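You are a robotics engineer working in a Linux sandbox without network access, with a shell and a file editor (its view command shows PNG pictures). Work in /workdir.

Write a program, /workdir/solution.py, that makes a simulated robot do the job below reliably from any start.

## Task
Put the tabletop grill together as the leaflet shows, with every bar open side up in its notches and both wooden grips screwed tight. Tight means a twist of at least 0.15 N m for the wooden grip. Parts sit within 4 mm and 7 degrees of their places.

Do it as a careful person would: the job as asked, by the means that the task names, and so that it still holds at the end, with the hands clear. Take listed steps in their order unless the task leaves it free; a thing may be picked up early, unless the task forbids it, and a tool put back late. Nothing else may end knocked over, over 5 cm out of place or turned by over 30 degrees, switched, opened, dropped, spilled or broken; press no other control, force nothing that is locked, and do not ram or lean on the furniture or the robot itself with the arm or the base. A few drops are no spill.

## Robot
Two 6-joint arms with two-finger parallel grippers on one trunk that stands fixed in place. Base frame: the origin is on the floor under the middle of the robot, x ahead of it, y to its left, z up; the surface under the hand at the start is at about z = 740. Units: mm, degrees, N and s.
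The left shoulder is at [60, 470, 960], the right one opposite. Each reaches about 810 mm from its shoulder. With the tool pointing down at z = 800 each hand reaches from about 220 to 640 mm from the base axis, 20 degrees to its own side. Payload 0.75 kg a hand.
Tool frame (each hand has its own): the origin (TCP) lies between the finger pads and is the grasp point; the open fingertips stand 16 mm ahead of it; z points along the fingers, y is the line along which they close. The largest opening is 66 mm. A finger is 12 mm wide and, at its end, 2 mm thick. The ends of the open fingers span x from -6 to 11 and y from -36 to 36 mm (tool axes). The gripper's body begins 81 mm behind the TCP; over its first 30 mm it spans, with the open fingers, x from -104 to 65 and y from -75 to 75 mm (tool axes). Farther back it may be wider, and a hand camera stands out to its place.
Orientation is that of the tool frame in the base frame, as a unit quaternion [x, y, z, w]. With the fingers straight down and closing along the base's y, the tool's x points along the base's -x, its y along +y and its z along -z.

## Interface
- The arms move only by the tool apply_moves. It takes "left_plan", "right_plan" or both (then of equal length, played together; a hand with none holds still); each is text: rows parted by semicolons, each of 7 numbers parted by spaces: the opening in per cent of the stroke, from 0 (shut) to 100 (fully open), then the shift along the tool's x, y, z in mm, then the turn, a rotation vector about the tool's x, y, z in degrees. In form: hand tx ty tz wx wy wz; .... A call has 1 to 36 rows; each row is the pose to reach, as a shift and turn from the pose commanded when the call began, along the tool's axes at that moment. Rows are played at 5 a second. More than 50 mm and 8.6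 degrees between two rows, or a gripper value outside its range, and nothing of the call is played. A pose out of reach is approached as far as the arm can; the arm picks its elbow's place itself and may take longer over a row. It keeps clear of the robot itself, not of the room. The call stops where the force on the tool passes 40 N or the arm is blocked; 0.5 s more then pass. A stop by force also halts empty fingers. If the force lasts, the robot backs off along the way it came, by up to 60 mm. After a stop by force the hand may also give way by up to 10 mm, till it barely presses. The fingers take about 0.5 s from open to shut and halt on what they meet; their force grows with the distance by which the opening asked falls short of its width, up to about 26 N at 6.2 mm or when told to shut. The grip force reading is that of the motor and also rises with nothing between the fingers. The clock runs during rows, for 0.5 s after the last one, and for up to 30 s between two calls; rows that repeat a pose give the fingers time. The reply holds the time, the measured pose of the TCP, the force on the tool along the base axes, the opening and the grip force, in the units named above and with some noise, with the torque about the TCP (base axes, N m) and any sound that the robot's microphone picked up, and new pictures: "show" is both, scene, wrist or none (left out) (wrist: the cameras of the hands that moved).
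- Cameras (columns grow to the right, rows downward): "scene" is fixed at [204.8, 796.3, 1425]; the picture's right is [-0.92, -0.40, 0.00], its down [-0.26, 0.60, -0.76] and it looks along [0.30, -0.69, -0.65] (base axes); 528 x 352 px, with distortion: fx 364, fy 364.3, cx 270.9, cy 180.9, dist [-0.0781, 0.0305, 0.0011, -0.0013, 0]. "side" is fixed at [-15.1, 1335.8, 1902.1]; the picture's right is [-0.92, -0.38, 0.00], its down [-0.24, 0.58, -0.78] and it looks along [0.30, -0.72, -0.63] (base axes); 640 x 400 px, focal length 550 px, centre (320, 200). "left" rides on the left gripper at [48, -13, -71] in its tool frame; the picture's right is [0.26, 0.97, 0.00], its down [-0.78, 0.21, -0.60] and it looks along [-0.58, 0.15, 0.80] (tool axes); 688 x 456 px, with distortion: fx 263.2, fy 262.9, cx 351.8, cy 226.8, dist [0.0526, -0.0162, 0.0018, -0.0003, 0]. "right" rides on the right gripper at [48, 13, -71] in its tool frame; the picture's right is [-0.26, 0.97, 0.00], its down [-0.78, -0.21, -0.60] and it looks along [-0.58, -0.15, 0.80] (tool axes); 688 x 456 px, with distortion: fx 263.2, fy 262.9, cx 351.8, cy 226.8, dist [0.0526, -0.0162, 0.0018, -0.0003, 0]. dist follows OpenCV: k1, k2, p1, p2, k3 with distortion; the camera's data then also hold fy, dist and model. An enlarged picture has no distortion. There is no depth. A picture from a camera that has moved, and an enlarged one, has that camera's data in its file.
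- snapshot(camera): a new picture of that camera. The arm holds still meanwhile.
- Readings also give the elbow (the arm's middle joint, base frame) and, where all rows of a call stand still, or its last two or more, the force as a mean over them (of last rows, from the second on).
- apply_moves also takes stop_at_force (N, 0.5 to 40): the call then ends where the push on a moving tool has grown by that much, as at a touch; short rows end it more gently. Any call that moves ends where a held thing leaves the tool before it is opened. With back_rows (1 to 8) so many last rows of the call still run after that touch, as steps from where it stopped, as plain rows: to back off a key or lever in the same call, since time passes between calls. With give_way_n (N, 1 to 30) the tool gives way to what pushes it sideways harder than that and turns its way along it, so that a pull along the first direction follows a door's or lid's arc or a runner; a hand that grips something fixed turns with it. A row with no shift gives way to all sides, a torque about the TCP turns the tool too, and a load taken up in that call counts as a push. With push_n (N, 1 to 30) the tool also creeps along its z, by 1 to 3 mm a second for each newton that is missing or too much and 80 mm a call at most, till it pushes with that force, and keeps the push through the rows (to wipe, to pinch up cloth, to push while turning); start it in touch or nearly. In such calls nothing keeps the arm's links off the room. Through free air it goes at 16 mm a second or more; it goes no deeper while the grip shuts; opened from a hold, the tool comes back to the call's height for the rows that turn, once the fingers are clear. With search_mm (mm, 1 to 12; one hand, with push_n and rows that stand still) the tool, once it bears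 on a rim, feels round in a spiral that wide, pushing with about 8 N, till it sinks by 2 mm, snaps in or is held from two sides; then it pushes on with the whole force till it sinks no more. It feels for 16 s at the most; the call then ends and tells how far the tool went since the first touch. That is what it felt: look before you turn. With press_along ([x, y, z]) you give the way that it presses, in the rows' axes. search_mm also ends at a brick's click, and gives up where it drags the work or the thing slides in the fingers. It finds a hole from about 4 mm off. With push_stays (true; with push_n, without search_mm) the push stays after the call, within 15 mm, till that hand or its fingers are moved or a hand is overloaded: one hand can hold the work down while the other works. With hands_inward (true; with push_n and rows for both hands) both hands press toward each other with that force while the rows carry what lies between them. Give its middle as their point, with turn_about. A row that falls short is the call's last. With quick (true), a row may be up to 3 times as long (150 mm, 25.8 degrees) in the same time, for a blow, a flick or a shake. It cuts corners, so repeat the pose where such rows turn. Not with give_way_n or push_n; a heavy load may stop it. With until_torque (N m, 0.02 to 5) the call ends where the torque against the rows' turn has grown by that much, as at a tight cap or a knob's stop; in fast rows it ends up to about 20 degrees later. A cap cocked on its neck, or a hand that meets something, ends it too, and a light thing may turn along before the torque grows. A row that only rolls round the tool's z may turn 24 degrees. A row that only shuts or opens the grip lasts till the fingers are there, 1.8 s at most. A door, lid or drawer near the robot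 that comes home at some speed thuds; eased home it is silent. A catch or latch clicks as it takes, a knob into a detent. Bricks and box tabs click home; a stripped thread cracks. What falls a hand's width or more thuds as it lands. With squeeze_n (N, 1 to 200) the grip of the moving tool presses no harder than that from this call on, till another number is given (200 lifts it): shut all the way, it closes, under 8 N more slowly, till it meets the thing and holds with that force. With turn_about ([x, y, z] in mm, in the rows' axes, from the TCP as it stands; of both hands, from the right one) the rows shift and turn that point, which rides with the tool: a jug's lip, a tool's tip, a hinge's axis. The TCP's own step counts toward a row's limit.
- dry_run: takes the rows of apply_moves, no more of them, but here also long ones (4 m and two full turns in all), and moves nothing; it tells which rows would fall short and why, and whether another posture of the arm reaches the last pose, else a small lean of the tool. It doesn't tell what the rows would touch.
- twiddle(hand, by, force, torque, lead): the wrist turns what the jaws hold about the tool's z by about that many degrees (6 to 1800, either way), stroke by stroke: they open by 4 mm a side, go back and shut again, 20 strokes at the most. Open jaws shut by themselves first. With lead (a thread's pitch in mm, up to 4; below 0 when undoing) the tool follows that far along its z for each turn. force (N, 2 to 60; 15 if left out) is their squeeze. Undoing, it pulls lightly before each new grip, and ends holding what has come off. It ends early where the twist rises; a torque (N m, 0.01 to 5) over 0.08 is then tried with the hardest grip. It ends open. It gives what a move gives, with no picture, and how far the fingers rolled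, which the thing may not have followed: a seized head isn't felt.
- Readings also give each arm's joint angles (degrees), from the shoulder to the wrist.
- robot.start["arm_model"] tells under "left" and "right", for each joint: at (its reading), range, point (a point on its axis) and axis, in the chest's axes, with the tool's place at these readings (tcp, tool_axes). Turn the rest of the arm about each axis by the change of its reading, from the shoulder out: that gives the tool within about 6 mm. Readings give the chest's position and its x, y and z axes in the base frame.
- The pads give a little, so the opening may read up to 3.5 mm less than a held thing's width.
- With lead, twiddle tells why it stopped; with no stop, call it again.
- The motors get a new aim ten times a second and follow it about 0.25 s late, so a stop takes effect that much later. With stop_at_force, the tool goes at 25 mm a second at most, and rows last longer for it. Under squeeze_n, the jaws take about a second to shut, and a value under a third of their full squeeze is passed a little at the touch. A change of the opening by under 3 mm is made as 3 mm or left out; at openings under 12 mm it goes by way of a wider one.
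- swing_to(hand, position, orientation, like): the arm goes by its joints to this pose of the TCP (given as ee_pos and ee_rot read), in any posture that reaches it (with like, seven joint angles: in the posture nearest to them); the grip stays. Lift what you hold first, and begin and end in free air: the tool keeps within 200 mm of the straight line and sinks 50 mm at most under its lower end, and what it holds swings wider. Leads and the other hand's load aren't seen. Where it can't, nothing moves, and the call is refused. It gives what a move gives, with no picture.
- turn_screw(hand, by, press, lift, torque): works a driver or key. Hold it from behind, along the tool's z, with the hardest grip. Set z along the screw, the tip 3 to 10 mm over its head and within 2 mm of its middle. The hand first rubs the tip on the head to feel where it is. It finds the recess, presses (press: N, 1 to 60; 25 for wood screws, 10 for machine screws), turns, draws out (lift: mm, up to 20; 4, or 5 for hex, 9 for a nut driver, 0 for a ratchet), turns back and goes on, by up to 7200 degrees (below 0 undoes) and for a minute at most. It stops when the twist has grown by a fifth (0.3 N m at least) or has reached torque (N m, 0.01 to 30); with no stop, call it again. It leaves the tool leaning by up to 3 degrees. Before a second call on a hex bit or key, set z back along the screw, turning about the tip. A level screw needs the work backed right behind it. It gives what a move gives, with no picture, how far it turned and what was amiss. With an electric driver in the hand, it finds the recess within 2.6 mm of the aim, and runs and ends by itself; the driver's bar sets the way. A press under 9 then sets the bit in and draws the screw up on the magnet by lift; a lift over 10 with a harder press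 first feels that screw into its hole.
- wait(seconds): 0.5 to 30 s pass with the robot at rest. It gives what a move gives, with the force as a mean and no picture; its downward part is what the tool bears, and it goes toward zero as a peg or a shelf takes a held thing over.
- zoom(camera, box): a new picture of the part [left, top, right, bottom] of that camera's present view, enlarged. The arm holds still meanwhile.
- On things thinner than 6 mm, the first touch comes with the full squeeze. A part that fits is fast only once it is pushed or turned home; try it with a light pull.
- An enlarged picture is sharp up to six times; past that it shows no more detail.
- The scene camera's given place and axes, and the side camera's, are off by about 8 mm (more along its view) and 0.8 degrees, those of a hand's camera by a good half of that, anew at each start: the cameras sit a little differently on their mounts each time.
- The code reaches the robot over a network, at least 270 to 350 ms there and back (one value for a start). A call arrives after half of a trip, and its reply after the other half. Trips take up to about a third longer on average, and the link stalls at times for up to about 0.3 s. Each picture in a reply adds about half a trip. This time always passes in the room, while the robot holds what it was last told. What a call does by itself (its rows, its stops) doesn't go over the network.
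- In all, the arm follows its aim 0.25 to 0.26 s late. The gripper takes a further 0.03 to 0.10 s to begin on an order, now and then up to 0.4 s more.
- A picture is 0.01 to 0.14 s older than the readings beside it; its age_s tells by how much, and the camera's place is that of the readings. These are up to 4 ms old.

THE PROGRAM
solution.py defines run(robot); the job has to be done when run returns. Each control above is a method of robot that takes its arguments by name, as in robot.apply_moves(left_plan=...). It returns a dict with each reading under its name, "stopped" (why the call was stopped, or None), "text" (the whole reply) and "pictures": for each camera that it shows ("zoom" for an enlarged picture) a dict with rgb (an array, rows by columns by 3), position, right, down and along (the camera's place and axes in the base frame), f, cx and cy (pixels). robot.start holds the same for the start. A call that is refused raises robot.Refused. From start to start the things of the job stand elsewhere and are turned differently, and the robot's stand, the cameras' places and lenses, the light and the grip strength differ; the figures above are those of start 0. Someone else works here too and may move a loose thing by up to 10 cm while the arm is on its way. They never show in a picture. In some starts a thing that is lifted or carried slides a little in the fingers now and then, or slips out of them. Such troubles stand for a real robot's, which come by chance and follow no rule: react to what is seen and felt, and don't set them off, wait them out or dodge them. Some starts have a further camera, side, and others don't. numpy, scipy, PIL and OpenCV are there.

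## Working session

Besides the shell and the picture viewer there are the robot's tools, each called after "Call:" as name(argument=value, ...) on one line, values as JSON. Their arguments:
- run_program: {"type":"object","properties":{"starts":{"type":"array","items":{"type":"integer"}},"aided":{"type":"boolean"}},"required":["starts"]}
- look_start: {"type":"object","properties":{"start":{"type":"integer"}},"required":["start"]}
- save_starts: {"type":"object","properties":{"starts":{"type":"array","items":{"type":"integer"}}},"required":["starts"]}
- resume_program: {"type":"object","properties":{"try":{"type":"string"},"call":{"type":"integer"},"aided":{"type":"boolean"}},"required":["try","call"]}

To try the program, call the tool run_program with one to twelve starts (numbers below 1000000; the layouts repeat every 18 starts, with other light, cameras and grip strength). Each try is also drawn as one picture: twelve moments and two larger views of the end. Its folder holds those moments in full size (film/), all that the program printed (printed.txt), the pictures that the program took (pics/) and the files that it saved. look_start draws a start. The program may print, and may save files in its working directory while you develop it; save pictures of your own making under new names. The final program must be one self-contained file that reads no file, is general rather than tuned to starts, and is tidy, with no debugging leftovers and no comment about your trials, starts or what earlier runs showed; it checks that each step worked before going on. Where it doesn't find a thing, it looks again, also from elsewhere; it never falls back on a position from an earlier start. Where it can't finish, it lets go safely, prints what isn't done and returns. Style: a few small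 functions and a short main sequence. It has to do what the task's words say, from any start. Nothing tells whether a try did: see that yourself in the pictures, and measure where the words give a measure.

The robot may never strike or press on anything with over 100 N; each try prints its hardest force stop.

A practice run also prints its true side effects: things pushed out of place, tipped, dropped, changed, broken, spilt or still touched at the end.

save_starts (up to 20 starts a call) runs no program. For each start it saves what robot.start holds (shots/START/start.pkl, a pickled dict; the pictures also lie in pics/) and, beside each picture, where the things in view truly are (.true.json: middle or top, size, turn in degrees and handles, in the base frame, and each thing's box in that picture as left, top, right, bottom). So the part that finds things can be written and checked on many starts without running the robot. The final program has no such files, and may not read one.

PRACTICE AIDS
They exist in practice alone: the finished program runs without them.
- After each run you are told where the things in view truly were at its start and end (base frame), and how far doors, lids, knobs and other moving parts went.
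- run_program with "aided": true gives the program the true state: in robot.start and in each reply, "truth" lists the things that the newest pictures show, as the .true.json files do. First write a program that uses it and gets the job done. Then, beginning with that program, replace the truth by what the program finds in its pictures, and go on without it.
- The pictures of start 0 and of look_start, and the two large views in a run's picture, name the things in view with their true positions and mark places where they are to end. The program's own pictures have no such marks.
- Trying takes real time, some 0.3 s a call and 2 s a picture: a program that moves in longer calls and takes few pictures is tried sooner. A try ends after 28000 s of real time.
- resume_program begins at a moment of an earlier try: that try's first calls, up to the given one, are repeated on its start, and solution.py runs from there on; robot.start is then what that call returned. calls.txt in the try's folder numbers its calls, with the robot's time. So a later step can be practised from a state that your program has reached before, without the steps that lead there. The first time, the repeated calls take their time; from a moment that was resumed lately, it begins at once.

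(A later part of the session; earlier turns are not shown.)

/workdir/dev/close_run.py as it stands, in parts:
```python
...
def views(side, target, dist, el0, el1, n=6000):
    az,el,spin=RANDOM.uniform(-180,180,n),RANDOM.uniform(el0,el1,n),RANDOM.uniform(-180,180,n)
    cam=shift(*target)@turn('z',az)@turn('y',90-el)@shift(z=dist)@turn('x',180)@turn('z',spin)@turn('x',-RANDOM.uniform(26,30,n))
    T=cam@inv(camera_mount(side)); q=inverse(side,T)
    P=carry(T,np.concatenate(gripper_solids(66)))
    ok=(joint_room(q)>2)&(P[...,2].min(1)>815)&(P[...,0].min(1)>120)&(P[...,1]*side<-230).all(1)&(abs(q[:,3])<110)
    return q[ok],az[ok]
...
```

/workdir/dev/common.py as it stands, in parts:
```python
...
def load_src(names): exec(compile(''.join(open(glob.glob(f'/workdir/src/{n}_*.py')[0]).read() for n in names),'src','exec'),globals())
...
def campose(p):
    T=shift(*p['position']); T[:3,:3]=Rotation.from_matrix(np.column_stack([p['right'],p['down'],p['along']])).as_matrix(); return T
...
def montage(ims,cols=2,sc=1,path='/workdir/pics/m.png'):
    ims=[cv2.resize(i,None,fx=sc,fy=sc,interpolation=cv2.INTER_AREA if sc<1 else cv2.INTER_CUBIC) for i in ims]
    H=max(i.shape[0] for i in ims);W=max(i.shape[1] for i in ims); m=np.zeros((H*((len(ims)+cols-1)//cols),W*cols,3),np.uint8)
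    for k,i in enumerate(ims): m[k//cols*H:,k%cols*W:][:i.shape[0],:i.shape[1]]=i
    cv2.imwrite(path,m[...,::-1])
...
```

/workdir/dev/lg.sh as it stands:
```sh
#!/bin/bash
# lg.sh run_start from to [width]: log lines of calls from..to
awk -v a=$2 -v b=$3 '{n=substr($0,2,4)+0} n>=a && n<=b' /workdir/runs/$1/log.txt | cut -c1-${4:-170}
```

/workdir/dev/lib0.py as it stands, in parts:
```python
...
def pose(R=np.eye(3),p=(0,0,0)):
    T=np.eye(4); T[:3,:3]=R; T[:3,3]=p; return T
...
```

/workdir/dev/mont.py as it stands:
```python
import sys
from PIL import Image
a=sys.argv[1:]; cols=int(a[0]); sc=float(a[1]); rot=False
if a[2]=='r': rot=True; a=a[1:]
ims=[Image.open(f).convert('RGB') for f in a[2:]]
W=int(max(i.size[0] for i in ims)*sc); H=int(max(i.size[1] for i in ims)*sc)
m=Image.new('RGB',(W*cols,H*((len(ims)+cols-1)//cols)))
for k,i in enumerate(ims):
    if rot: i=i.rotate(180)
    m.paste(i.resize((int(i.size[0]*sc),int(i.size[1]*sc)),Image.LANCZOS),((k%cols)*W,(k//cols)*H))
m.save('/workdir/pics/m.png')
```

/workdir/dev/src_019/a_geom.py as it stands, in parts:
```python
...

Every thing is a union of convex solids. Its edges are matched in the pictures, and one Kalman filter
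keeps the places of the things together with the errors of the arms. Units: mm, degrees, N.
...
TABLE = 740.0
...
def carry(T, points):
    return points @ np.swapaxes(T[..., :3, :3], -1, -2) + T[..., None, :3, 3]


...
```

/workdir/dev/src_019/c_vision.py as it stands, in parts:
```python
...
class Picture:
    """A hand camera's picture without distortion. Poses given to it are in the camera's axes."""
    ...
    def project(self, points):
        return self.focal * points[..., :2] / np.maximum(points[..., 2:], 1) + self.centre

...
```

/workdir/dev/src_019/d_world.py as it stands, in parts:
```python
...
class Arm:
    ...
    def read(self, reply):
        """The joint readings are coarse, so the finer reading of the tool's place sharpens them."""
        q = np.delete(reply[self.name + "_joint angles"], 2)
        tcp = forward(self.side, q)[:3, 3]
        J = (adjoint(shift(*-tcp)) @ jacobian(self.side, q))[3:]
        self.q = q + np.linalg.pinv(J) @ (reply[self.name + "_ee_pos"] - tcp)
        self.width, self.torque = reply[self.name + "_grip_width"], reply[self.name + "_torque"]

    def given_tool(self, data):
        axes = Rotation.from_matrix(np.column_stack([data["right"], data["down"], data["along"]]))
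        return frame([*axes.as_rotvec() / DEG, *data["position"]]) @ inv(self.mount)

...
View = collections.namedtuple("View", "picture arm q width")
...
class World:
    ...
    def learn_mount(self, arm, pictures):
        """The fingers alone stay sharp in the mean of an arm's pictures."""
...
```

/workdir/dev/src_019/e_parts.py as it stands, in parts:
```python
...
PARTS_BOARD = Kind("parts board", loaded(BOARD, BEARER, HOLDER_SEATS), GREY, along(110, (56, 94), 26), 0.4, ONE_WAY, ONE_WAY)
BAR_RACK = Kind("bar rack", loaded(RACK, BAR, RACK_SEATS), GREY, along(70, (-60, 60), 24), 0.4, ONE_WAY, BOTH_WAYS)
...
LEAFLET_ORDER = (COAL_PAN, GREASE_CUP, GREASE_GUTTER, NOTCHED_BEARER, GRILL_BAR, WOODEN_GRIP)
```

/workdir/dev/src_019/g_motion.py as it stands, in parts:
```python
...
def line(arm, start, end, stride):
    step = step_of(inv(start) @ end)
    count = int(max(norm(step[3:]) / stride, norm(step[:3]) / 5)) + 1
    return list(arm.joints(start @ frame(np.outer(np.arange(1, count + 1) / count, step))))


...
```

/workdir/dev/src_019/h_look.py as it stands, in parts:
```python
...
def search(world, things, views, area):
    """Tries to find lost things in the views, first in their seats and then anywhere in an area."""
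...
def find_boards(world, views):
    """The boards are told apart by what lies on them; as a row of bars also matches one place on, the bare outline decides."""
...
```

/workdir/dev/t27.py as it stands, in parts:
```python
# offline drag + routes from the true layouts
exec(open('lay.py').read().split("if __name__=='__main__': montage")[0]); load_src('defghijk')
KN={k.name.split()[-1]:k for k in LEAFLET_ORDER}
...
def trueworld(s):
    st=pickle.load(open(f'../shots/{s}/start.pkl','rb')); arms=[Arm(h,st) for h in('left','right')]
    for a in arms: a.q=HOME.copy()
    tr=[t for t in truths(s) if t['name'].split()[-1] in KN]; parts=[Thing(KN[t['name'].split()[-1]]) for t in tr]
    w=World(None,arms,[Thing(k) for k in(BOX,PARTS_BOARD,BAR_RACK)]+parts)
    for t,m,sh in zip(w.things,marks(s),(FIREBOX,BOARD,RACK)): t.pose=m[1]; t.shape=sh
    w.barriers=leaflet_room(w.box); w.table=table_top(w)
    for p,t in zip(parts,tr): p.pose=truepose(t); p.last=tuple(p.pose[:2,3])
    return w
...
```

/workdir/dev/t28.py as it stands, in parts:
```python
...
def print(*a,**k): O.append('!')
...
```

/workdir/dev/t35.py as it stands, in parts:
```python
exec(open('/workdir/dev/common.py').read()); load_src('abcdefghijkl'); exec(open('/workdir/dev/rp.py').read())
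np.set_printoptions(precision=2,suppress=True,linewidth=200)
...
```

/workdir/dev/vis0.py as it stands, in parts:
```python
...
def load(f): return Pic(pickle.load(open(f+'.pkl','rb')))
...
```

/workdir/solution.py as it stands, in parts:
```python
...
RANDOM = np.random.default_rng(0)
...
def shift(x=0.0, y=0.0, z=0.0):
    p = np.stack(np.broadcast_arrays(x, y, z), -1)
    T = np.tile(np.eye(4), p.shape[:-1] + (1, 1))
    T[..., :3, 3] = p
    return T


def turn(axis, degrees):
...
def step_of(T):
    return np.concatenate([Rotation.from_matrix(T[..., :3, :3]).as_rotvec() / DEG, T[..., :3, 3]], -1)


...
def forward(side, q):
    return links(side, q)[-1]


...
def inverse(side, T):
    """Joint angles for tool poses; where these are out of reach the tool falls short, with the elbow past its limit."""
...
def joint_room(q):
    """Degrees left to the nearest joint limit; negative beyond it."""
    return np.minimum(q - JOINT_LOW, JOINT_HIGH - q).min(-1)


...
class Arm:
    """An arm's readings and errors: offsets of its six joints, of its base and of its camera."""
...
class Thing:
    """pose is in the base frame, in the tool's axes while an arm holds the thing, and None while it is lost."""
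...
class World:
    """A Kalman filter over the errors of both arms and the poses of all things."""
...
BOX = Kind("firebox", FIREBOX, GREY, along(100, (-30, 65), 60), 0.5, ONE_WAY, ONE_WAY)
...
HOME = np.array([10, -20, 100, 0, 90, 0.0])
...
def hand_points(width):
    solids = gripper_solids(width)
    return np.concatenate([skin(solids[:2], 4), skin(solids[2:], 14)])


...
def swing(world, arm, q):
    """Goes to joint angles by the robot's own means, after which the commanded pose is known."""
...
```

```bash
cd /workdir; dev/lg.sh 020_start53 84 112 210; python3 dev/mont.py 3 0.75 $(ls runs/020_start53/v009[7-9].jpg runs/020_start53/v010*.jpg runs/020_start53/v011[0-3].jpg 2>/dev/null | head -6)
```

```text
[  84   216]   see 84 left f275 board1:222/0.69/0.7 rack2:105/0.50/0.9 gutter5:307/0.74/0.9 bearer6:250/0.72/0.3 bearer7:194/0.70/0.2 bar8:73/0.86/1.4 bar9!:262/0.34/1.3
[  84   216]   hunt firebox0 5 c=[319.1 138.8 787.5] yaw=-86.8 tilt=0.0
[  84   216] relocated firebox0 c=[319.1 138.8 787.5] yaw=-86.8 tilt=0.0
[  84   216] DRAGGED [319.14 138.84] -86.8 short 0.0
[  84   216] route grip15 10.9 right [  0.  -0.   0.   4.   0. -37.] relay [234. -84. 740.] 1.0
[  84   216] route grip16 24.5 right [ -0. -90.  -0.  -7.   0. -35.] relay [ 246. -232.  753.] 0.0
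[  84   216] pick grip15 c=[ 574.1 -239.3  773.9] yaw=-3.1 tilt=0.2
[  85   232]     move right 7 err [ 0.98 -1.27 -0.42] 0.36 dq [-0.18  0.1  -0.11  0.06 -0.02 -0.54] F [-16.1, -7.8, -0.1] w 65.9
[  87   233]   see 87 right f275 board1:61/1.00/0.3 cup4:44/1.00/0.1 gutter5!:107/0.49/0.2 bearer6:53/0.93/0.6 bearer7:58/0.98/0.3 grip15:83/0.95/0.1 grip16:42/0.83/0.5
[  88   236]     move right 5 err [-1.35 -0.24 -1.19] 0.37 dq [ 0.07 -0.12  0.48 -0.09 -0.19 -0.23] F [3.8, 1.6, 3.9] w 38.1
[  89   237]     nudge right moved [ 1.39 -1.67  1.58] err [ 0.05 -1.82  0.4 ] max 2.0 elbow 53 F [18.1, 7.9, -2.8]
[  90   238]     nudge right moved [-0.19  1.94  0.97] err [-0.01 -0.05  1.37] max 0.2 elbow 53 F [10.8, 4.7, -2.4]
[  91   239]     nudge right moved [-0.   -0.35 -9.76] err [-0.17 -0.27 -1.6 ] max 0.4 elbow 53 F [2.3, 1.0, 2.5]
[  92   240]     nudge right moved [-0.3   0.   -6.38] err [-0.55 -0.33 -2.03] max 0.7 elbow 53 F [-2.6, -2.4, 2.5]
[  93   242]     nudge right moved [ 0.31  0.78 -5.59] err [-0.27  0.35 -3.38] max 0.5 elbow 53 F [4.5, 1.2, 1.8]
[  94   243] picked w 26.2 [ 0.   -0.11  0.    0.2   0.   -3.99]
[  94   243] lower grip15
[  95   248]     move right 17 err [-0.9  -1.21 -1.36] 0.35 dq [ 0.01  0.04  0.27  0.1  -0.14  0.24] F [0.9, 2.0, 3.1] w 26.2
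[  97   249]   see 97 right f275 firebox0:100/0.73/1.5 board1:55/0.51/0.0 gutter5:193/0.95/0.8 grip15:66/0.77/1.1
[  97   249]     held grip15 [-0.05 -1.04  0.    0.36 -0.18 -5.09] c=[232.2 -86.1 771.7] yaw=63.2 tilt=0.6 sd [0.68 1.63 0.76 0.69 0.42 1.51]
[  98   254]     move left 7 err [2.37 0.23 0.29] 0.27 dq [-0.14  0.11 -0.4  -0.22  0.01  0.31] F [-6.5, 4.9, 3.2] w 65.8
[ 100   256]   see 100 left f987 firebox0!:95/0.46/1.4 board1:36/1.00/2.7 grip15:66/0.73/0.5
[ 100   256]     held grip15 [-0.04 -0.89 -0.01  0.11 -0.27 -4.73] c=[231.6 -86.9 769.8] yaw=63.2 tilt=0.2 sd [0.6  1.16 0.76 0.6  0.37 0.84]
[ 100   256] insert grip15 c=[231.6 -86.9 769.8] yaw=63.2 tilt=0.2
[ 101   258]     nudge right moved [4.99 5.01 1.88] err [2.93 2.63 1.88] max 4.0 elbow 100 F [-5.1, -10.1, 1.2]
[ 102   259]     nudge right moved [-3.89 -0.7   0.27] err [-1.26  1.26  2.15] max 1.9 elbow 100 F [-2.5, -7.3, 0.5]
[ 103   260]     nudge right moved [ 0.88 -5.   -4.59] err [-0.36 -3.87 -2.44] max 4.0 elbow 101 F [1.0, 4.7, 2.3]
[ 104   261]     nudge right moved [-1.04  2.57 -0.25] err [-1.03 -0.92 -2.69] max 1.5 elbow 101 F [0.8, -1.4, 2.3]
[ 105   262]     nudge right moved [ 2.41  4.2  -0.44] err [1.49 3.64 4.06] max 3.9 elbow 100 F [-5.1, -8.8, 3.3]
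[ 106   263]     nudge right moved [ 0.58  0.62 -0.64] err [2.01 4.87 2.8 ] max 5.4 elbow 101 F [2.6, 11.0, 12.5]
[ 106   263] inserted 1.0 grip15 [ 0.24 -1.1  -0.31  5.26  0.38  1.03]
[ 106   263] let_go c=[235.7 -79.9 766. ] yaw=63.2 tilt=1.1
[ 108   267]   text apply_moves ['heard: thud, thud, thud, thud']
[ 108   267]     move right 6 err [1.03 1.98 1.27] 0.21 dq [-0.03  0.08 -0.46  0.04  0.17 -0.02] F [-0.3, -1.5, -6.9] w 38.2
[ 109   268]     move right 3 err [2.13 0.95 1.24] 0.37 dq [-0.23 -0.04 -0.22  0.06 -0.1  -0.33] F [-1.2, -0.2, -6.6] w 65.9
```

View /workdir/pics/m.png

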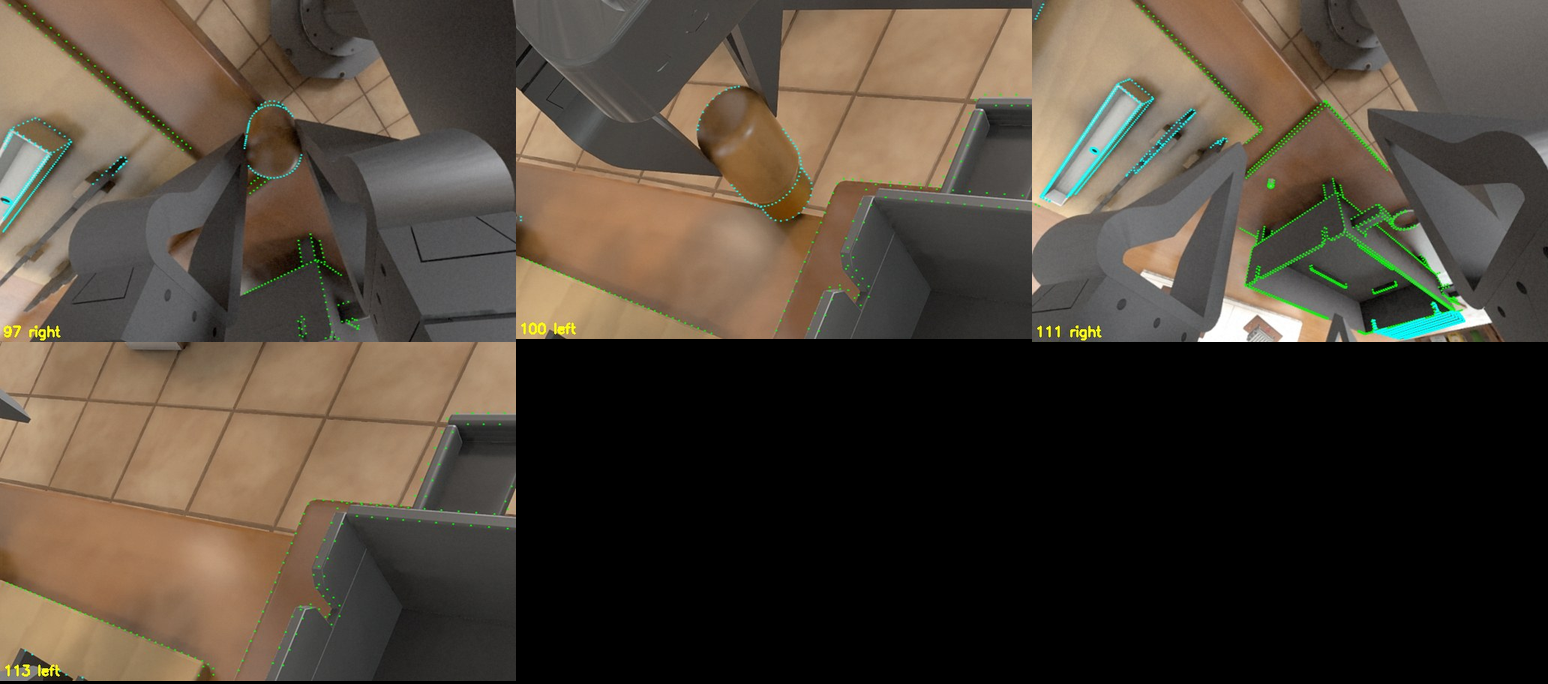

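```bash
cd /workdir/dev; ls ../shots; cat > t37.py <<'EOF'
exec(open('common.py').read()); load_src('abc')
def rect(pic,T,sc=.36,x0=60,x1=1100,y0=-900,y1=900,z=TABLE):
    v,u=np.mgrid[:int((x1-x0)*sc),:int((y1-y0)*sc)]
    P=np.stack([x1-v/sc,y1-u/sc,z+0*u],-1); C=carry(inv(T),P.reshape(-1,3)).reshape(P.shape); px=pic.project(C).astype(np.float32); px[C[...,2]<20]=-9
    return cv2.remap(pic.rgb,px,None,cv2.INTER_LINEAR)
if __name__=='__main__':
    ims=[]
    for s in map(int,sys.argv[1:]):
        st=pickle.load(open(f'../shots/{s}/start.pkl','rb')); n='side' if 'side' in st['pictures'] else 'scene'; d=st['pictures'][n]
        im=rect(Picture(d),campose(d),.28); im=np.ascontiguousarray((255*(im/255.)**.7).astype(np.uint8))
        for x in (200,300,800,900): cv2.line(im,(0,int((1100-x)*.28)),(60,int((1100-x)*.28)),(0,255,0)); cv2.line(im,(440,int((1100-x)*.28)),(600,int((1100-x)*.28)),(0,255,0))
        for y in (-700,-600,0,600,700): cv2.line(im,(int((900-y)*.28),250),(int((900-y)*.28),300),(0,255,255))
        cv2.putText(im,f'{s} {n}',(4,20),0,.6,(255,255,0),2); ims.append(im)
    montage(ims,3)
EOF
python3 t37.py 0 1 2 3 4 5 6 7 8 10 14 17
```

```text
0
1
10
11
12
13
14
15
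16
17
19
2
21
27
3
30
34
36
4
5
6
7
8
9
```

View /workdir/pics/m.png

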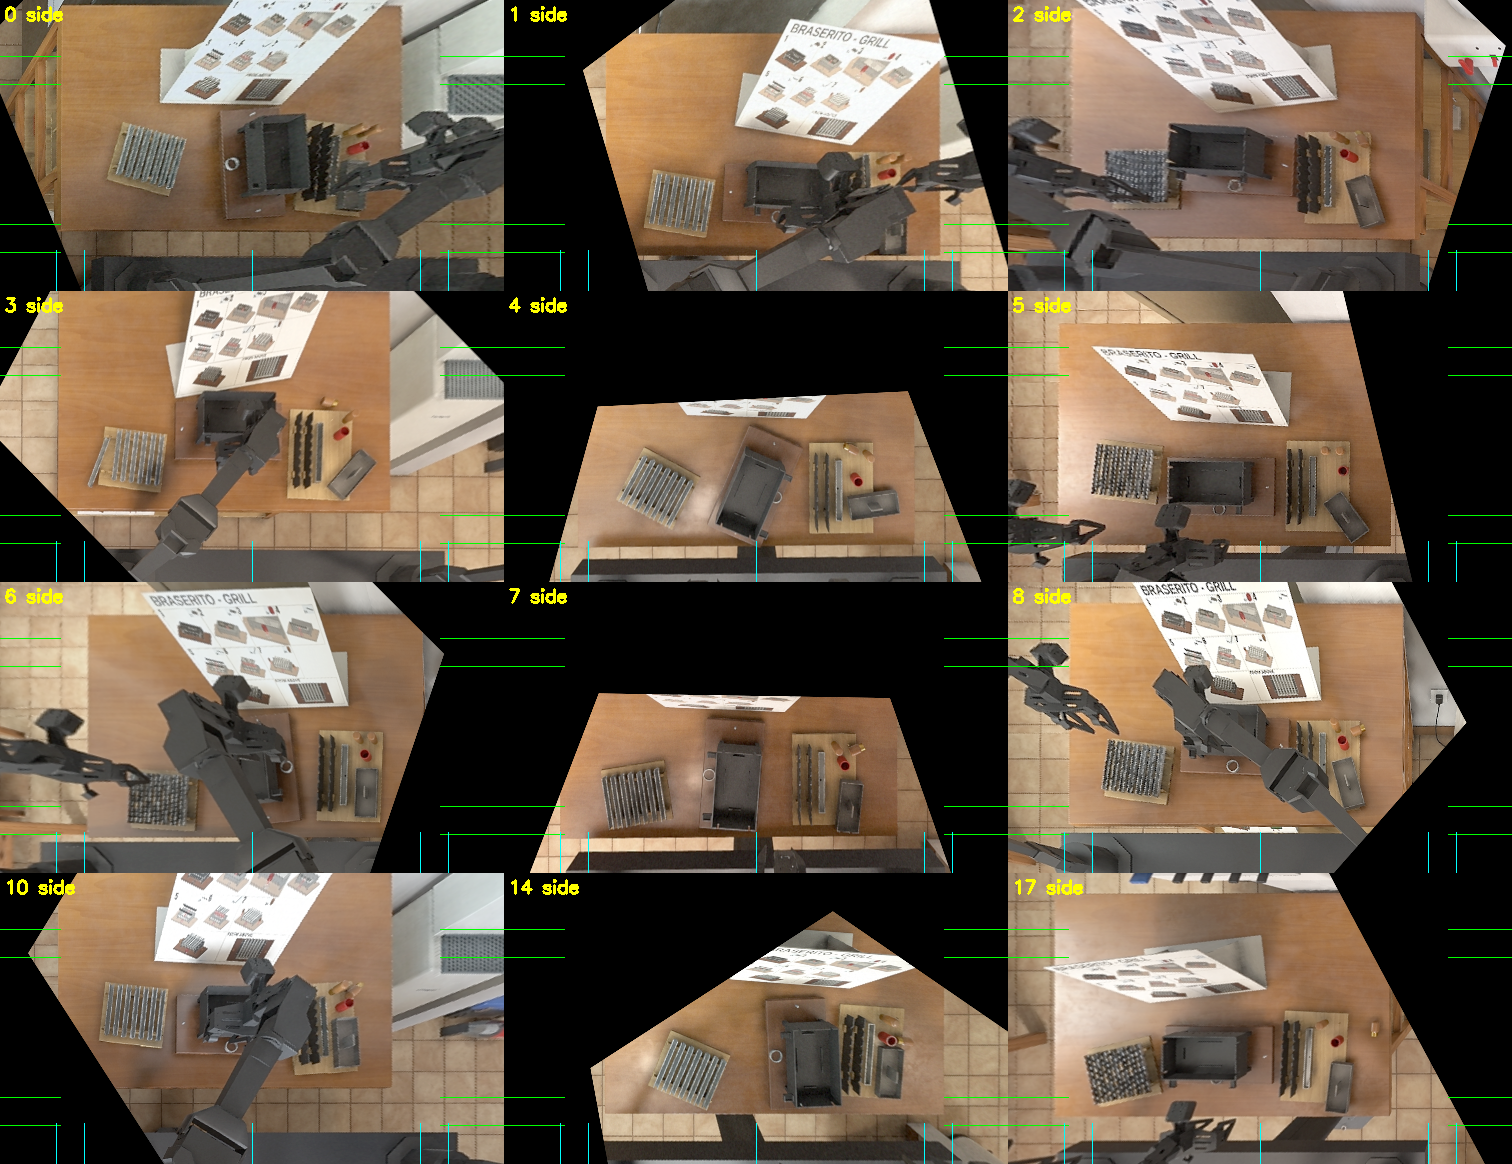

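```bash
cd /workdir; grep -B3 -A1 "out of reach" runs/020_start53/log.txt | head -24 | cut -c1-260; echo ....; grep -B3 -A1 "text.*out of reach" runs/020_start49/log.txt | head -20 | cut -c1-260; echo ...; grep -B3 -A1 "text.*out of reach" runs/020_start43/log.txt | head -20 | cut -c1-260
```

```text
[ 445  1124]   see 445 left f275 firebox0:30/1.00/0.7 board1:175/0.68/1.1 pan3:396/0.74/0.4 bearer6:150/0.87/0.7 bearer7:28/0.68/0.1 grip16:94/0.66/0.2
[ 446  1127]     move left 4 err [-0.17  2.05 -0.41] 0.25 dq [-0.14 -0.21  0.48  1.21  0.07 -1.27] F [-3.3, 8.6, 5.5] w 37.8
[ 447  1128]     nudge left moved [-0.43 -2.73  0.47] err [-0.51 -0.65  0.06] max 0.9 elbow 83 F [-4.5, 9.1, 4.8]
[ 448  1129]   text apply_moves ["left hand out of reach, approached as far as the arm can: row 1 (row 1: the arm would meet the robot's body; short by 10.0 mm and 1.0 degrees)"]
[ 448  1129] TROUBLE a pose was out of reach
[ 450  1133]     move left 6 err [ -1.22   0.11 -12.08] 0.61 dq [ 0.09  1.49 -0.38  1.57 -0.39 -1.49] F [5.3, -10.7, -6.2] w 45.8
--
[ 559  1431]     nudge right moved [ 1.32 -5.64 -8.31] err [0.34 0.6  0.44] max 0.9 elbow 79 F [3.3, 12.2, -6.0]
[ 560  1433] picked w 26.2 [ 0.   -0.49  0.   -0.12  0.    0.36]
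[ 560  1433] lower grip16
[ 561  1435]   text apply_moves ["right hand out of reach, approached as far as the arm can: row 9 (row 9: the arm would meet the robot's body; short by 14.0 mm and 6.0 degrees)"]
[ 561  1435] TROUBLE a pose was out of reach
[ 561  1435] route grip16 26.0 right [  0.  50.   0.   6.   0. -33.] relay [254. -37. 757.] 1.0
[ 561  1435] lower grip16
[ 563  1443]   text apply_moves ["right hand out of reach, approached as far as the arm can: row 2 (row 2: the arm would meet the robot's body; short by 8.0 mm and 7.0 degrees)"]
[ 563  1443] TROUBLE a pose was out of reach
[ 563  1443] route grip16 32.3 right [  0.  50.   0.   6.   0. -33.] relay [ 241. -116.  740.] 1.0
[ 563  1443] PUT_BACK grip16
[ 563  1443] lower grip16
[ 565  1452]   text apply_moves ["right hand out of reach, approached as far as the arm can: row 7 (row 7: the arm would meet the robot's body; short by 15.0 mm and 0.0 degrees)"]
[ 565  1452] TROUBLE a pose was out of reach
[ 565  1452] route grip16 15.7 right [  0.  50.   0.   6.   0. -33.] relay [482.  81. 740.] 1.0
[ 565  1452] PUT_BACK grip16
[ 565  1452] lower grip16
....
[  91   300]     nudge right moved [ 0.22 -0.14 -2.26] err [ 0.23  0.98 -0.3 ] max 1.1 elbow 95 F [-4.0, -11.1, 2.6]
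[  92   301]     nudge right moved [-1.06  0.73  0.11] err [-1.02  1.72  0.06] max 2.2 elbow 95 F [-3.7, -5.9, 2.4]
[  93   302]     nudge right moved [ 2.6  -2.12 -0.44] err [ 1.91 -0.42 -0.8 ] max 2.1 elbow 95 F [-3.0, -7.3, 2.7]
[  94   304]   text apply_moves ["right hand out of reach, approached as far as the arm can: row 1 (row 1: the arm would meet the robot's body; short by 4.0 mm and 0.0 degrees)"]
[  94   304] TROUBLE a pose was out of reach
--
[ 132   416]     nudge right moved [-4.26 -1.25 -1.36] err [-2.05 -0.98 -1.42] max 2.5 elbow 135 F [-6.9, -4.7, 4.3]
[ 133   418]     nudge right moved [3.68 1.64 2.  ] err [2.03 1.23 0.67] max 2.6 elbow 135 F [-1.8, -1.2, 2.5]
[ 134   419]     nudge right moved [-2.05 -1.1  -0.68] err [-0.25  0.03 -0.02] max 0.5 elbow 135 F [-4.2, -1.6, 3.4]
[ 135   420]   text apply_moves ["right hand out of reach, approached as far as the arm can: row 1 (row 1: the arm would meet the robot's body; short by 9.0 mm and 1.0 degrees)"]
[ 135   420] TROUBLE a pose was out of reach
[ 135   420] route grip16 13.2 right [  0.  51.   0.   7.   0. -31.] relay [ 242. -113.  740.] 1.0
[ 135   420] lower grip16
[ 137   449]   text apply_moves ["right hand out of reach, approached as far as the arm can: row 3 (row 3: the arm would meet the robot's body; short by 6.0 mm and 0.0 degrees)"]
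[ 137   449] TROUBLE a pose was out of reach
--
[ 165   527] picked w 26.5 [ 0.   -0.11  0.   -0.11  0.   -0.52]
[ 165   527] lower grip16
[ 167   536]     move left 16 err [-0.79 -2.19 -0.45] 0.21 dq [ 0.39 -0.02  0.1   0.1   0.02  0.3 ] F [7.3, -2.7, 4.7] w 65.9
[ 168   539]   text apply_moves ["right hand out of reach, approached as far as the arm can: row 8 (row 8: the arm would meet the robot's body; short by 9.0 mm and 4.0 degrees)"]
...
[ 182   513] inserted 1.3 grip16 [ 0.66  0.47  0.27 -1.84  0.58  1.33]
[ 182   513] let_go c=[369.7 265.7 766.3] yaw=-152.8 tilt=0.8
[ 184   517]     move left 6 err [ 0.09 -1.14 -0.53] 0.49 dq [-0.07  0.02 -0.26  0.38 -0.23 -0.11] F [4.8, -6.7, -8.3] w 38.4
[ 185   518]   text apply_moves ["left hand out of reach, approached as far as the arm can: row 1 (row 1: the arm would meet the robot's body; short by 6.0 mm and 0.0 degrees)"]
[ 185   518] TROUBLE a pose was out of reach
```

```bash
cd /workdir; grep -nE "DRAG|FOUND (fire|board|rack|pan)|PUT|TROUBLE|inserted|picked" runs/020_start42/log.txt | head -36 | cut -c1-170
```

```text
339:[ 225   779] FOUND firebox0 c=[426.8 -58.7 787.5] yaw=6.0 tilt=0.0
340:[ 225   779] FOUND board1 c=[269.7 307.  749.7] yaw=176.8 tilt=0.0
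341:[ 225   779] FOUND rack2 lost
342:[ 225   779] FOUND pan3 c=[326.8 347.2 768.4] yaw=-3.3 tilt=1.2
358:[ 225   779] DRAG [  0. -53.] [426.84 -58.68] 6.0 to [369.89 -86.09] -4.3
375:[ 244   820] DRAGGED [377.59 -89.21] -5.8 short 72.31821049425821
376:[ 244   820] DRAG [ 75. -53.] [377.59 -89.21] -5.8 to [ 349.77 -118.12] -18.2
394:[ 263   858] DRAGGED [ 351.38 -117.37] -16.9 short 0.0
397:[ 263   858] TROUBLE no wooden grip can be brought to its place
400:[ 263   858] TROUBLE no wooden grip can be brought to its place
403:[ 263   858] TROUBLE no wooden grip can be brought to its place
406:[ 263   858] TROUBLE no wooden grip can be brought to its place
409:[ 263   858] TROUBLE no wooden grip can be brought to its place
412:[ 263   858] TROUBLE no wooden grip can be brought to its place
415:[ 263   858] TROUBLE no wooden grip can be brought to its place
418:[ 263   858] TROUBLE no wooden grip can be brought to its place
421:[ 263   858] TROUBLE no wooden grip can be brought to its place
424:[ 263   858] TROUBLE no wooden grip can be brought to its place
434:[ 271   903] picked w 1.6 [ 0.    0.17  0.   -0.89  0.    1.72]
440:[ 277   922] TROUBLE the coal pan has slipped out
495:[ 318  1036] picked w 5.7 [ 0.    0.35  0.    0.05  0.   -0.41]
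521:[ 341  1074] inserted 20.9 pan3 [-0.3  -0.16 -0.17  5.17 -0.28 20.85]
522:[ 341  1074] TROUBLE the coal pan does not go in
549:[ 364  1108] inserted 21.2 pan3 [-0.14  0.02  0.09  2.94  0.94 21.21]
550:[ 364  1108] TROUBLE the coal pan does not go in
552:[ 364  1108] PUT_BACK pan3
571:[ 381  1143] inserted 0.1 pan3 [ 0.4  -0.6   0.03  2.34  0.41  0.12]
579:[ 388  1153] PUT pan3 c=[ 326.3 -424.   766.5] yaw=-7.9 tilt=0.4
589:[ 397  1169] picked w 5.7 [ 0.   -0.02  0.   -1.09  0.   -1.38]
618:[ 424  1217] inserted 20.3 pan3 [-0.32 -0.47  0.11  5.29  0.43 20.27]
619:[ 424  1217] TROUBLE the coal pan does not go in
650:[ 451  1256] inserted 20.3 pan3 [-0.29 -0.29  0.22  4.45  0.87 20.26]
651:[ 451  1256] TROUBLE the coal pan does not go in
682:[ 478  1295] inserted 20.4 pan3 [-0.04 -0.47  0.18  4.98  1.71 20.38]
683:[ 478  1295] TROUBLE the coal pan does not go in
685:[ 478  1295] PUT_BACK pan3
```

Call:
save_starts(starts=[38,39,40,41,42,43,44,46,49,50,51,53])

```text
shots/38: start.pkl, pics/000_scene.true.json, pics/000_right.true.json, pics/000_left.true.json, pics/000_side.true.json
shots/39: start.pkl, pics/000_scene.true.json, pics/000_right.true.json, pics/000_left.true.json, pics/000_side.true.json
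shots/40: start.pkl, pics/000_scene.true.json, pics/000_right.true.json, pics/000_left.true.json, pics/000_side.true.json
shots/41: start.pkl, pics/000_scene.true.json, pics/000_right.true.json, pics/000_left.true.json, pics/000_side.true.json
shots/42: start.pkl, pics/000_scene.true.json, pics/000_right.true.json, pics/000_left.true.json, pics/000_side.true.json
shots/43: start.pkl, pics/000_scene.true.json, pics/000_right.true.json, pics/000_left.true.json, pics/000_side.true.json
shots/44: start.pkl, pics/000_scene.true.json, pics/000_right.true.json, pics/000_left.true.json, pics/000_side.true.json
shots/46: start.pkl, pics/000_scene.true.json, pics/000_right.true.json, pics/000_left.true.json, pics/000_side.true.json
shots/49: start.pkl, pics/000_scene.true.json, pics/000_right.true.json, pics/000_left.true.json, pics/000_side.true.json
shots/50: start.pkl, pics/000_scene.true.json, pics/000_right.true.json, pics/000_left.true.json, pics/000_side.true.json
shots/51: start.pkl, pics/000_scene.true.json, pics/000_right.true.json, pics/000_left.true.json, pics/000_side.true.json
shots/53: start.pkl, pics/000_scene.true.json, pics/000_right.true.json, pics/000_left.true.json, pics/000_side.true.json
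```

```bash
cd /workdir; cat > dev/x3.py <<'EOF'


import pickle
def run(robot):
    arms = [Arm(name, robot.start) for name in ("left", "right")]
    world = World(robot, arms, [Thing(BOX)] * 3); out = []
    for arm in arms: swing(world, arm, HOME)
    for arm in arms:
        n = 0
        while n < 350:
            U = RANDOM.uniform
            T = shift(U(130, 400), U(-200, 650) * -arm.side, U(745, 900) if n % 3 else U(900, 1150)) @ turn("z", U(0, 360)) @ turn("y", U(0, 58)) @ turn("y", 180) @ turn("z", U(0, 360))
            q = inverse(arm.side, T)
            if joint_room(q) < 3 or carry(T, hand_points(66))[:, 0].min() > 240 or carry(T, hand_points(66))[:, 0].min() < 60: continue
            n += 1
            via = forward(arm.side, np.r_[q[0], -20, 100, q[3], 90, q[5]])
            st = step_of(inv(forward(arm.side, arm.aim)) @ np.array([via, T]))
            rows = ";".join(" ".join(f"{v:.3f}" for v in (100, *s[3:], *s[:3])) for s in st)
            try: text = robot.dry_run(**{arm.name + "_plan": rows})["text"]
            except robot.Refused as e: text = "REFUSED " + str(e)
            out.append((arm.side, q, text))
    pickle.dump(out, open("dry.pkl", "wb"))
EOF
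cat src/[a-y]_*.py dev/x3.py > solution.py
```

```text
(no output)
```

Call:
run_program(starts=[11])

```text
start 11: the program ran to its end; ended at 284 s after 702 calls; force stops 0; side effects: none; picture: runs/022_start11/film.png
truly, at the start (base frame, mm): grill firebox middle [397.0, 30.0, 787.0], turned -90.0 degrees; grill bar middle [323.0, 467.0, 761.0], turned -79.0 degrees; grill bar middle [329.0, 437.0, 761.0], turned -79.0 degrees; grill bar middle [335.0, 408.0, 761.0], turned -79.0 degrees; grill bar middle [340.0, 378.0, 761.0], turned -79.0 degrees; grill bar middle [346.0, 349.0, 761.0], turned -79.0 degrees; grill bar middle [352.0, 320.0, 761.0], turned -79.0 degrees; grill bar middle [358.0, 290.0, 761.0], turned -79.0 degrees; notched bearer middle [408.0, -204.0, 766.0], turned -2.0 degrees; notched bearer middle [407.0, -242.0, 766.0], turned -2.0 degrees; grease gutter middle [405.0, -284.0, 756.0], turned -2.0 degrees; coal pan middle [342.0, -360.0, 767.0], turned -2.0 degrees; grease cup middle [470.0, -361.0, 765.0], turned -92.0 degrees; wooden grip middle [528.0, -338.0, 773.0], turned -92.0 degrees; wooden grip middle [526.0, -388.0, 773.0], turned -92.0 degrees; grill bar board middle [340.0, 378.0, 751.0], turned -79.0 degrees
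truly, at the end (base frame, mm): grill firebox middle [397.0, 30.0, 787.0], turned -90.0 degrees; grill bar middle [323.0, 467.0, 761.0], turned -79.0 degrees; grill bar middle [329.0, 437.0, 761.0], turned -79.0 degrees; grill bar middle [335.0, 408.0, 761.0], turned -79.0 degrees; grill bar middle [340.0, 378.0, 761.0], turned -79.0 degrees; grill bar middle [346.0, 349.0, 761.0], turned -79.0 degrees; grill bar middle [352.0, 320.0, 761.0], turned -79.0 degrees; grill bar middle [358.0, 290.0, 761.0], turned -79.0 degrees; notched bearer middle [408.0, -204.0, 766.0], turned -2.0 degrees; notched bearer middle [407.0, -242.0, 766.0], turned -2.0 degrees; grease gutter middle [405.0, -284.0, 756.0], turned -2.0 degrees; coal pan middle [342.0, -360.0, 767.0], turned -2.0 degrees; grease cup middle [470.0, -361.0, 765.0], turned -92.0 degrees; wooden grip middle [528.0, -338.0, 773.0], turned -92.0 degrees; wooden grip middle [526.0, -388.0, 773.0], turned -92.0 degrees; grill bar board middle [340.0, 378.0, 751.0], turned -79.0 degrees
```

```bash
cd /workdir; python3 -c "
import pickle,glob,re,collections
o=pickle.load(open(glob.glob('runs/021*/dry.pkl')[0],'rb'))
c=collections.Counter(re.sub(r'[-\d.]+','#',t)[:260] for s,q,t in o)
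for k,v in c.most_common(12): print(v,k)
"
```

```text
Traceback (most recent call last):
  File "<string>", line 3, in <module>
    o=pickle.load(open(glob.glob('runs/021*/dry.pkl')[0],'rb'))
                       ~~~~~~~~~~~~~~~~~~~~~~~~~~~~~~^^^
IndexError: list index out of range
```

```bash
cd /workdir
python3 -c "
import pickle,glob,re,collections
o=pickle.load(open('runs/022_start11/dry.pkl','rb'))
c=collections.Counter(re.sub(r'[-\d.]+','#',t)[:230] for s,q,t in o)
for k,v in c.most_common(12): print(v,k)
"
```

```text
503 every row is in reach
43 left hand would fall short: row # (row #: the arm would meet the robot's body; short by # mm and # degrees; no clear posture reaches the last pose from here)
40 right hand would fall short: row # (row #: the arm would meet the robot's body; short by # mm and # degrees; no clear posture reaches the last pose from here)
23 left hand would fall short: row #, # (row #: joint # at its end (# is at the shoulder); short by # mm and # degrees; another posture of the arm reaches the last pose)
23 right hand would fall short: row #, # (row #: joint # at its end (# is at the shoulder); short by # mm and # degrees; another posture of the arm reaches the last pose)
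18 left hand would fall short: row # (row #: the arm would meet the robot's body; short by # mm and # degrees; no clear posture reaches the last pose from here; it does with the tool turned by [#, #, #] degrees about the base axes)
12 right hand would fall short: row # (row #: the arm would meet the robot's body; short by # mm and # degrees; no clear posture reaches the last pose from here; it does with the tool turned by [#, #, #] degrees about the base axes)
11 left hand would fall short: row # (row #: joint # at its end (# is at the shoulder); short by # mm and # degrees; another posture of the arm reaches the last pose)
10 right hand would fall short: row # (row #: joint # at its end (# is at the shoulder); short by # mm and # degrees; another posture of the arm reaches the last pose)
3 left hand would fall short: row # (row #: joint # at its end (# is at the shoulder); short by # mm and # degrees; no clear posture reaches the last pose from here; it does with the tool turned by [#, #, #] degrees about the base a
3 left hand would fall short: row #, # (row #: joint # at its end (# is at the shoulder); short by # mm and # degrees; no clear posture reaches the last pose from here)
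3 right hand would fall short: row #, # (row #: joint # at its end (# is at the shoulder); short by # mm and # degrees; no clear posture reaches the last pose from here)
```

```bash
cd /workdir/dev; cat > t38.py <<'EOF'
exec(open('common.py').read()); load_src('abcdefg')
import re
np.set_printoptions(precision=0,suppress=True,linewidth=200)
o=pickle.load(open('../runs/022_start11/dry.pkl','rb'))
D=[(s,q,'body' in t, float((re.search(r'short by ([\d.]+)',t) or [0,0])[1])) for s,q,t in o if 'joint' not in t]
print(len(D),sum(d[2] for d in D))
print([ (q.round(),t[:120]) for s,q,t in o if 'joint' in t][:4])
H=hand_points(66)
P=[carry(forward(s,q),H)*(1,-s,1) for s,q,b,d in D]; B=np.array([d[2] for d in D])
# free space evidence: voxels touched by the hand in clear poses
free=np.concatenate([p for p,b in zip(P,B) if not b])
ys=np.arange(-200,701,50); zs=np.arange(740,1101,20)
print('   y',*[f'{y:4d}' for y in ys])
for z in zs[::-1]:
    m=abs(free[:,2]-z)<10; print(f'{z:4d}',*[f"{free[m&(abs(free[:,1]-y)<25),0].min(initial=999):4.0f}" for y in ys])
best=[]
for X in range(130,220,5):
  for Z in range(780,900,5):
    pred=np.array([((p[:,0]<X)&(p[:,2]<Z)).any() for p in P]); best.append(((pred!=B).sum(),(B&~pred).sum(),X,Z))
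print(sorted(best)[:5]); X,Z=sorted(best)[0][2:]
for (s,q,b,d),p in zip(D,P):
    if b and not ((p[:,0]<X+10)&(p[:,2]<Z+10)).any():
        T=forward(s,q); r=np.hypot(p[:,0]-60,p[:,1]-470); print(T[:3,3]*(1,-s,1),q,d,'minx',p[p[:,0].argmin()],'minr',r.min().round(),p[r.argmin(),2].round())
EOF
python3 t38.py
```

```text
618 115
[(array([-10.,  13., 149., 106.,  33., 103.]), 'left hand would fall short: row 2 (row 2: joint 5 at its end (1 is at the shoulder); short by 421.0 mm and 194.0 degrees'), (array([ -2.,  29., 160., 105.,  56., 131.]), 'left hand would fall short: row 1, 2 (row 1: joint 5 at its end (1 is at the shoulder); short by 202.0 mm and 114.0 degr'), (array([  58.,   41.,   59.,    7.,  101., -163.]), 'left hand would fall short: row 1, 2 (row 1: joint 6 at its end (1 is at the shoulder); short by 28.0 mm and 16.0 degree'), (array([  58.,   30.,  116.,  -26.,   19., -126.]), 'left hand would fall short: row 2 (row 2: joint 6 at its end (1 is at the shoulder); short by 43.0 mm and 35.0 degrees; ')]
   y -200 -150 -100  -50    0   50  100  150  200  250  300  350  400  450  500  550  600  650  700
1100  151  118  101   80   84   65   71   69   82   92   82   84   64   66   69   83  103  108  102
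1080  146  104  109   73   84   90   75   84   87   84   82   87   84   68   86   83  111  102  109
1060  140   91   75   68   83  106   80   86   94   94   88   90  100   84   91   93  108  102  110
1040  139   74   74   67   66   77   84   80  103  113  101   88  103   88   81  105   76   68  102
1020  144   88   72   62   75   87   90   79   95   81   98   92  106  113   87   86   76   68   94
1000  156  106   81   67   78   71   74   79   94   80   85   96  113  110   88   77   83   68   72
 980  164   76   81   80   94   77   79   67   72   91   81  101  116  126  108   88   81   75   82
 960  156   73   82   86   92   78   96   66   91   91   88   94  120  124  122  111   80   74   88
 940  141   88   94   88   94  103  109   97  104   93   96  102  114  127  126  122   84   75  105
 920  133  134  112   92  106  117  118  103  116   96   95   99  146  157  157  120   80  104  109
 900  150  168  116   98  110  125  135  115  109  106   98  100  134  169  174  121   94   92  112
 880  175  144  124  120  129  129  138  127  103  101  103  104  167  168  181  127   97   93  120
 860  180  135  131  125  127  139  136  138  120  117  109  108  167  172  179  134  110  106  124
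 840  203  155  148  157  160  162  135  141  168  139  160  113  169  175  172  152  112  108  129
 820  210  181  174  174  171  183  184  185  193  203  214  172  184  180  178  192  120  115  138
 800  221  212  171  185  196  186  215  186  191  195  211  176  185  191  206  193  130  128  235
 780  249  999  192  205  224  209  225  198  194  214  210  182  188  233  206  207  141  141  265
 760  999  999  267  237  239  234  235  208  202  212  230  183  193  233  206  258  194  232  277
 740  999  999  999  246  252  244  232  225  214  252  222  183  216  236  206  260  205  243  999
[(np.int64(20), np.int64(14), 170, 840), (np.int64(20), np.int64(17), 170, 835), (np.int64(21), np.int64(16), 175, 830), (np.int64(22), np.int64(14), 175, 835), (np.int64(22), np.int64(19), 170, 830)]
[152. 437. 882.] [-26. -20. 156.  21.  74.  79.] 40.0 minx [ 98. 477. 974.] minr 38.0 974.0
[161. 508. 918.] [-11. -23. 145.  -5.  83. 156.] 4.0 minx [ 107.  511. 1050.] minr 62.0 1050.0
[205. 631. 862.] [-10. -10. 158. -61.  49. -95.] 26.0 minx [118. 500. 914.] minr 65.0 914.0
[162. 532. 880.] [ -6.   0. 143. -15.  81.  27.] 25.0 minx [136. 561. 890.] minr 98.0 858.0
[224.  54. 756.] [ 51.  42. 100.  56.  55.  39.] 107.0 minx [192.  74. 747.] minr 357.0 846.0
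[191. 463. 913.] [ 45. -52. 162. -28.  68.  84.] 16.0 minx [  70.  424. 1092.] minr 40.0 1005.0
[189. 489. 865.] [-45. -20. 157.  26.  62. -90.] 10.0 minx [107. 535. 924.] minr 64.0 966.0
[186. 485. 889.] [-40.  -7. 146.  21.  79.   6.] 28.0 minx [127. 557. 952.] minr 86.0 909.0
[172. 523. 850.] [-33.   9. 140.   5.  76.  53.] 44.0 minx [135. 522. 856.] minr 87.0 861.0
[132. 480. 881.] [ 37.  -1. 151. -15.  82.  12.] 72.0 minx [ 95. 410. 917.] minr 37.0 869.0
[154. 533. 887.] [-24. -13. 146.  -6.  76. -94.] 31.0 minx [114. 531. 891.] minr 76.0 918.0
```

```bash
cd /workdir/dev; cat > sv.py <<'EOF'
# offline survey from a run's first pictures
exec(open('common.py').read()); load_src('abcdefgh')
np.set_printoptions(precision=2,suppress=True,linewidth=200)
def pics(run):
    return [f for f in sorted(glob.glob(f'/workdir/runs/{run}/pics/*.json'),key=lambda f:int(f.split('/')[-1].split('_')[0])) if not f.split('/')[-1].startswith('000') and 'true' not in f]
def fresh(run,n=8):
    s=int(run.split('start')[1]); start=pickle.load(open(f'/workdir/shots/{s}/start.pkl','rb'))
    arms=[Arm(h,start) for h in('left','right')]
    for a in arms: a.q=HOME.copy()
    w=World(None,arms,[Thing(k) for k in [BOX,PARTS_BOARD,BAR_RACK]+[k for k in LEAFLET_ORDER for _ in k.seats]]); views=[]
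    for f in pics(run)[:n]:
        if 'zoom' in f: break
        data=json.load(open(f)); data['rgb']=cv2.imread(f[:-4]+'png')[...,::-1].copy(); a=arms['right' in f.split('/')[-1]]
        views.append(View(Picture(data),a,inverse(a.side,shift(*-a.bias)@a.given_tool(data)),66))
    for a in arms: w.learn_mount(a,[v.picture for v in views if v.arm is a])
    return w,views,s
def alltruth(s):
    seen={}
    for d in glob.glob('/workdir/shots/*'):
        if int(d.split('/')[-1])%18==s%18:
            for f in glob.glob(d+'/pics/*.true.json'):
                for t in json.load(open(f))['things']: seen[(t['name'],tuple(t['centre']))]=t
    return list(seen.values())
def board_errors(w,s):
    o=[]
    for b,n in zip(w.things,('grill firebox','grill parts board','grill bar board')):
        t=[t for t in alltruth(s) if t['name']==n]
        o.append('lost' if b.pose is None else '?' if not t else f"{norm(b.pose[:2,3]-t[0]['centre'][:2]):.0f}")
    return o
RUNS=sorted(r.split('/')[-1] for r in glob.glob('/workdir/runs/0*_start*') if int(r.split('/')[-1][:3]) in (18,20) or int(r.split('/')[-1][:3])>22)
EOF
cat > t39.py <<'EOF'
exec(open('sv.py').read()); import resource
_c=confirm; EV=[]
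def confirm(w,t,pose,*a):
    e=_c(w,t,pose,*a); EV.append((t.kind.name[:5],round(e),*t.pose[:2,3].round().astype(int).tolist())); return e
for run in sys.argv[1:] or RUNS:
    t0=time.time(); w,views,s=fresh(run); EV.clear(); find_boards(w,views)
    print(run,board_errors(w,s),round(time.time()-t0),'s',resource.getrusage(0).ru_maxrss>>10,'MB',[[e[1:] for e in sorted(EV,key=lambda e:-e[1]) if e[0]==n][:3] for n in('parts','bar r')],flush=True)
EOF
python3 t39.py 020_start42 020_start38 020_start39 020_start40
```

```text
020_start42 ['3', '675', 'lost'] 39 s 371 MB [[(128, 271, 309), (0, 809, -237), (0, 815, -387)], [(0, 321, 276), (0, 325, 336), (0, 323, 306)]]
020_start38 ['3', '6', '2'] 35 s 386 MB [[(1048, 444, -295), (1047, 446, -294), (1045, 445, -294)], [(1510, 440, 365), (1503, 440, 365), (1503, 440, 366)]]
020_start39 ['2', '2', '2'] 40 s 386 MB [[(1124, 542, -248), (1123, 542, -248), (1121, 542, -248)], [(1096, 517, 420), (1082, 517, 421), (1062, 518, 425)]]
020_start40 ['3', '3', '4'] 40 s 405 MB [[(699, 398, -294), (699, 398, -295), (698, 398, -294)], [(1505, 401, 351), (1500, 401, 351), (1483, 401, 352)]]
```

```bash
cd /workdir; python3 dev/mont.py 4 0.58 $(ls runs/020_start42/pics/*.png | sort -V | grep -v 000_ | head -8)
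```

```text
(no output)
```

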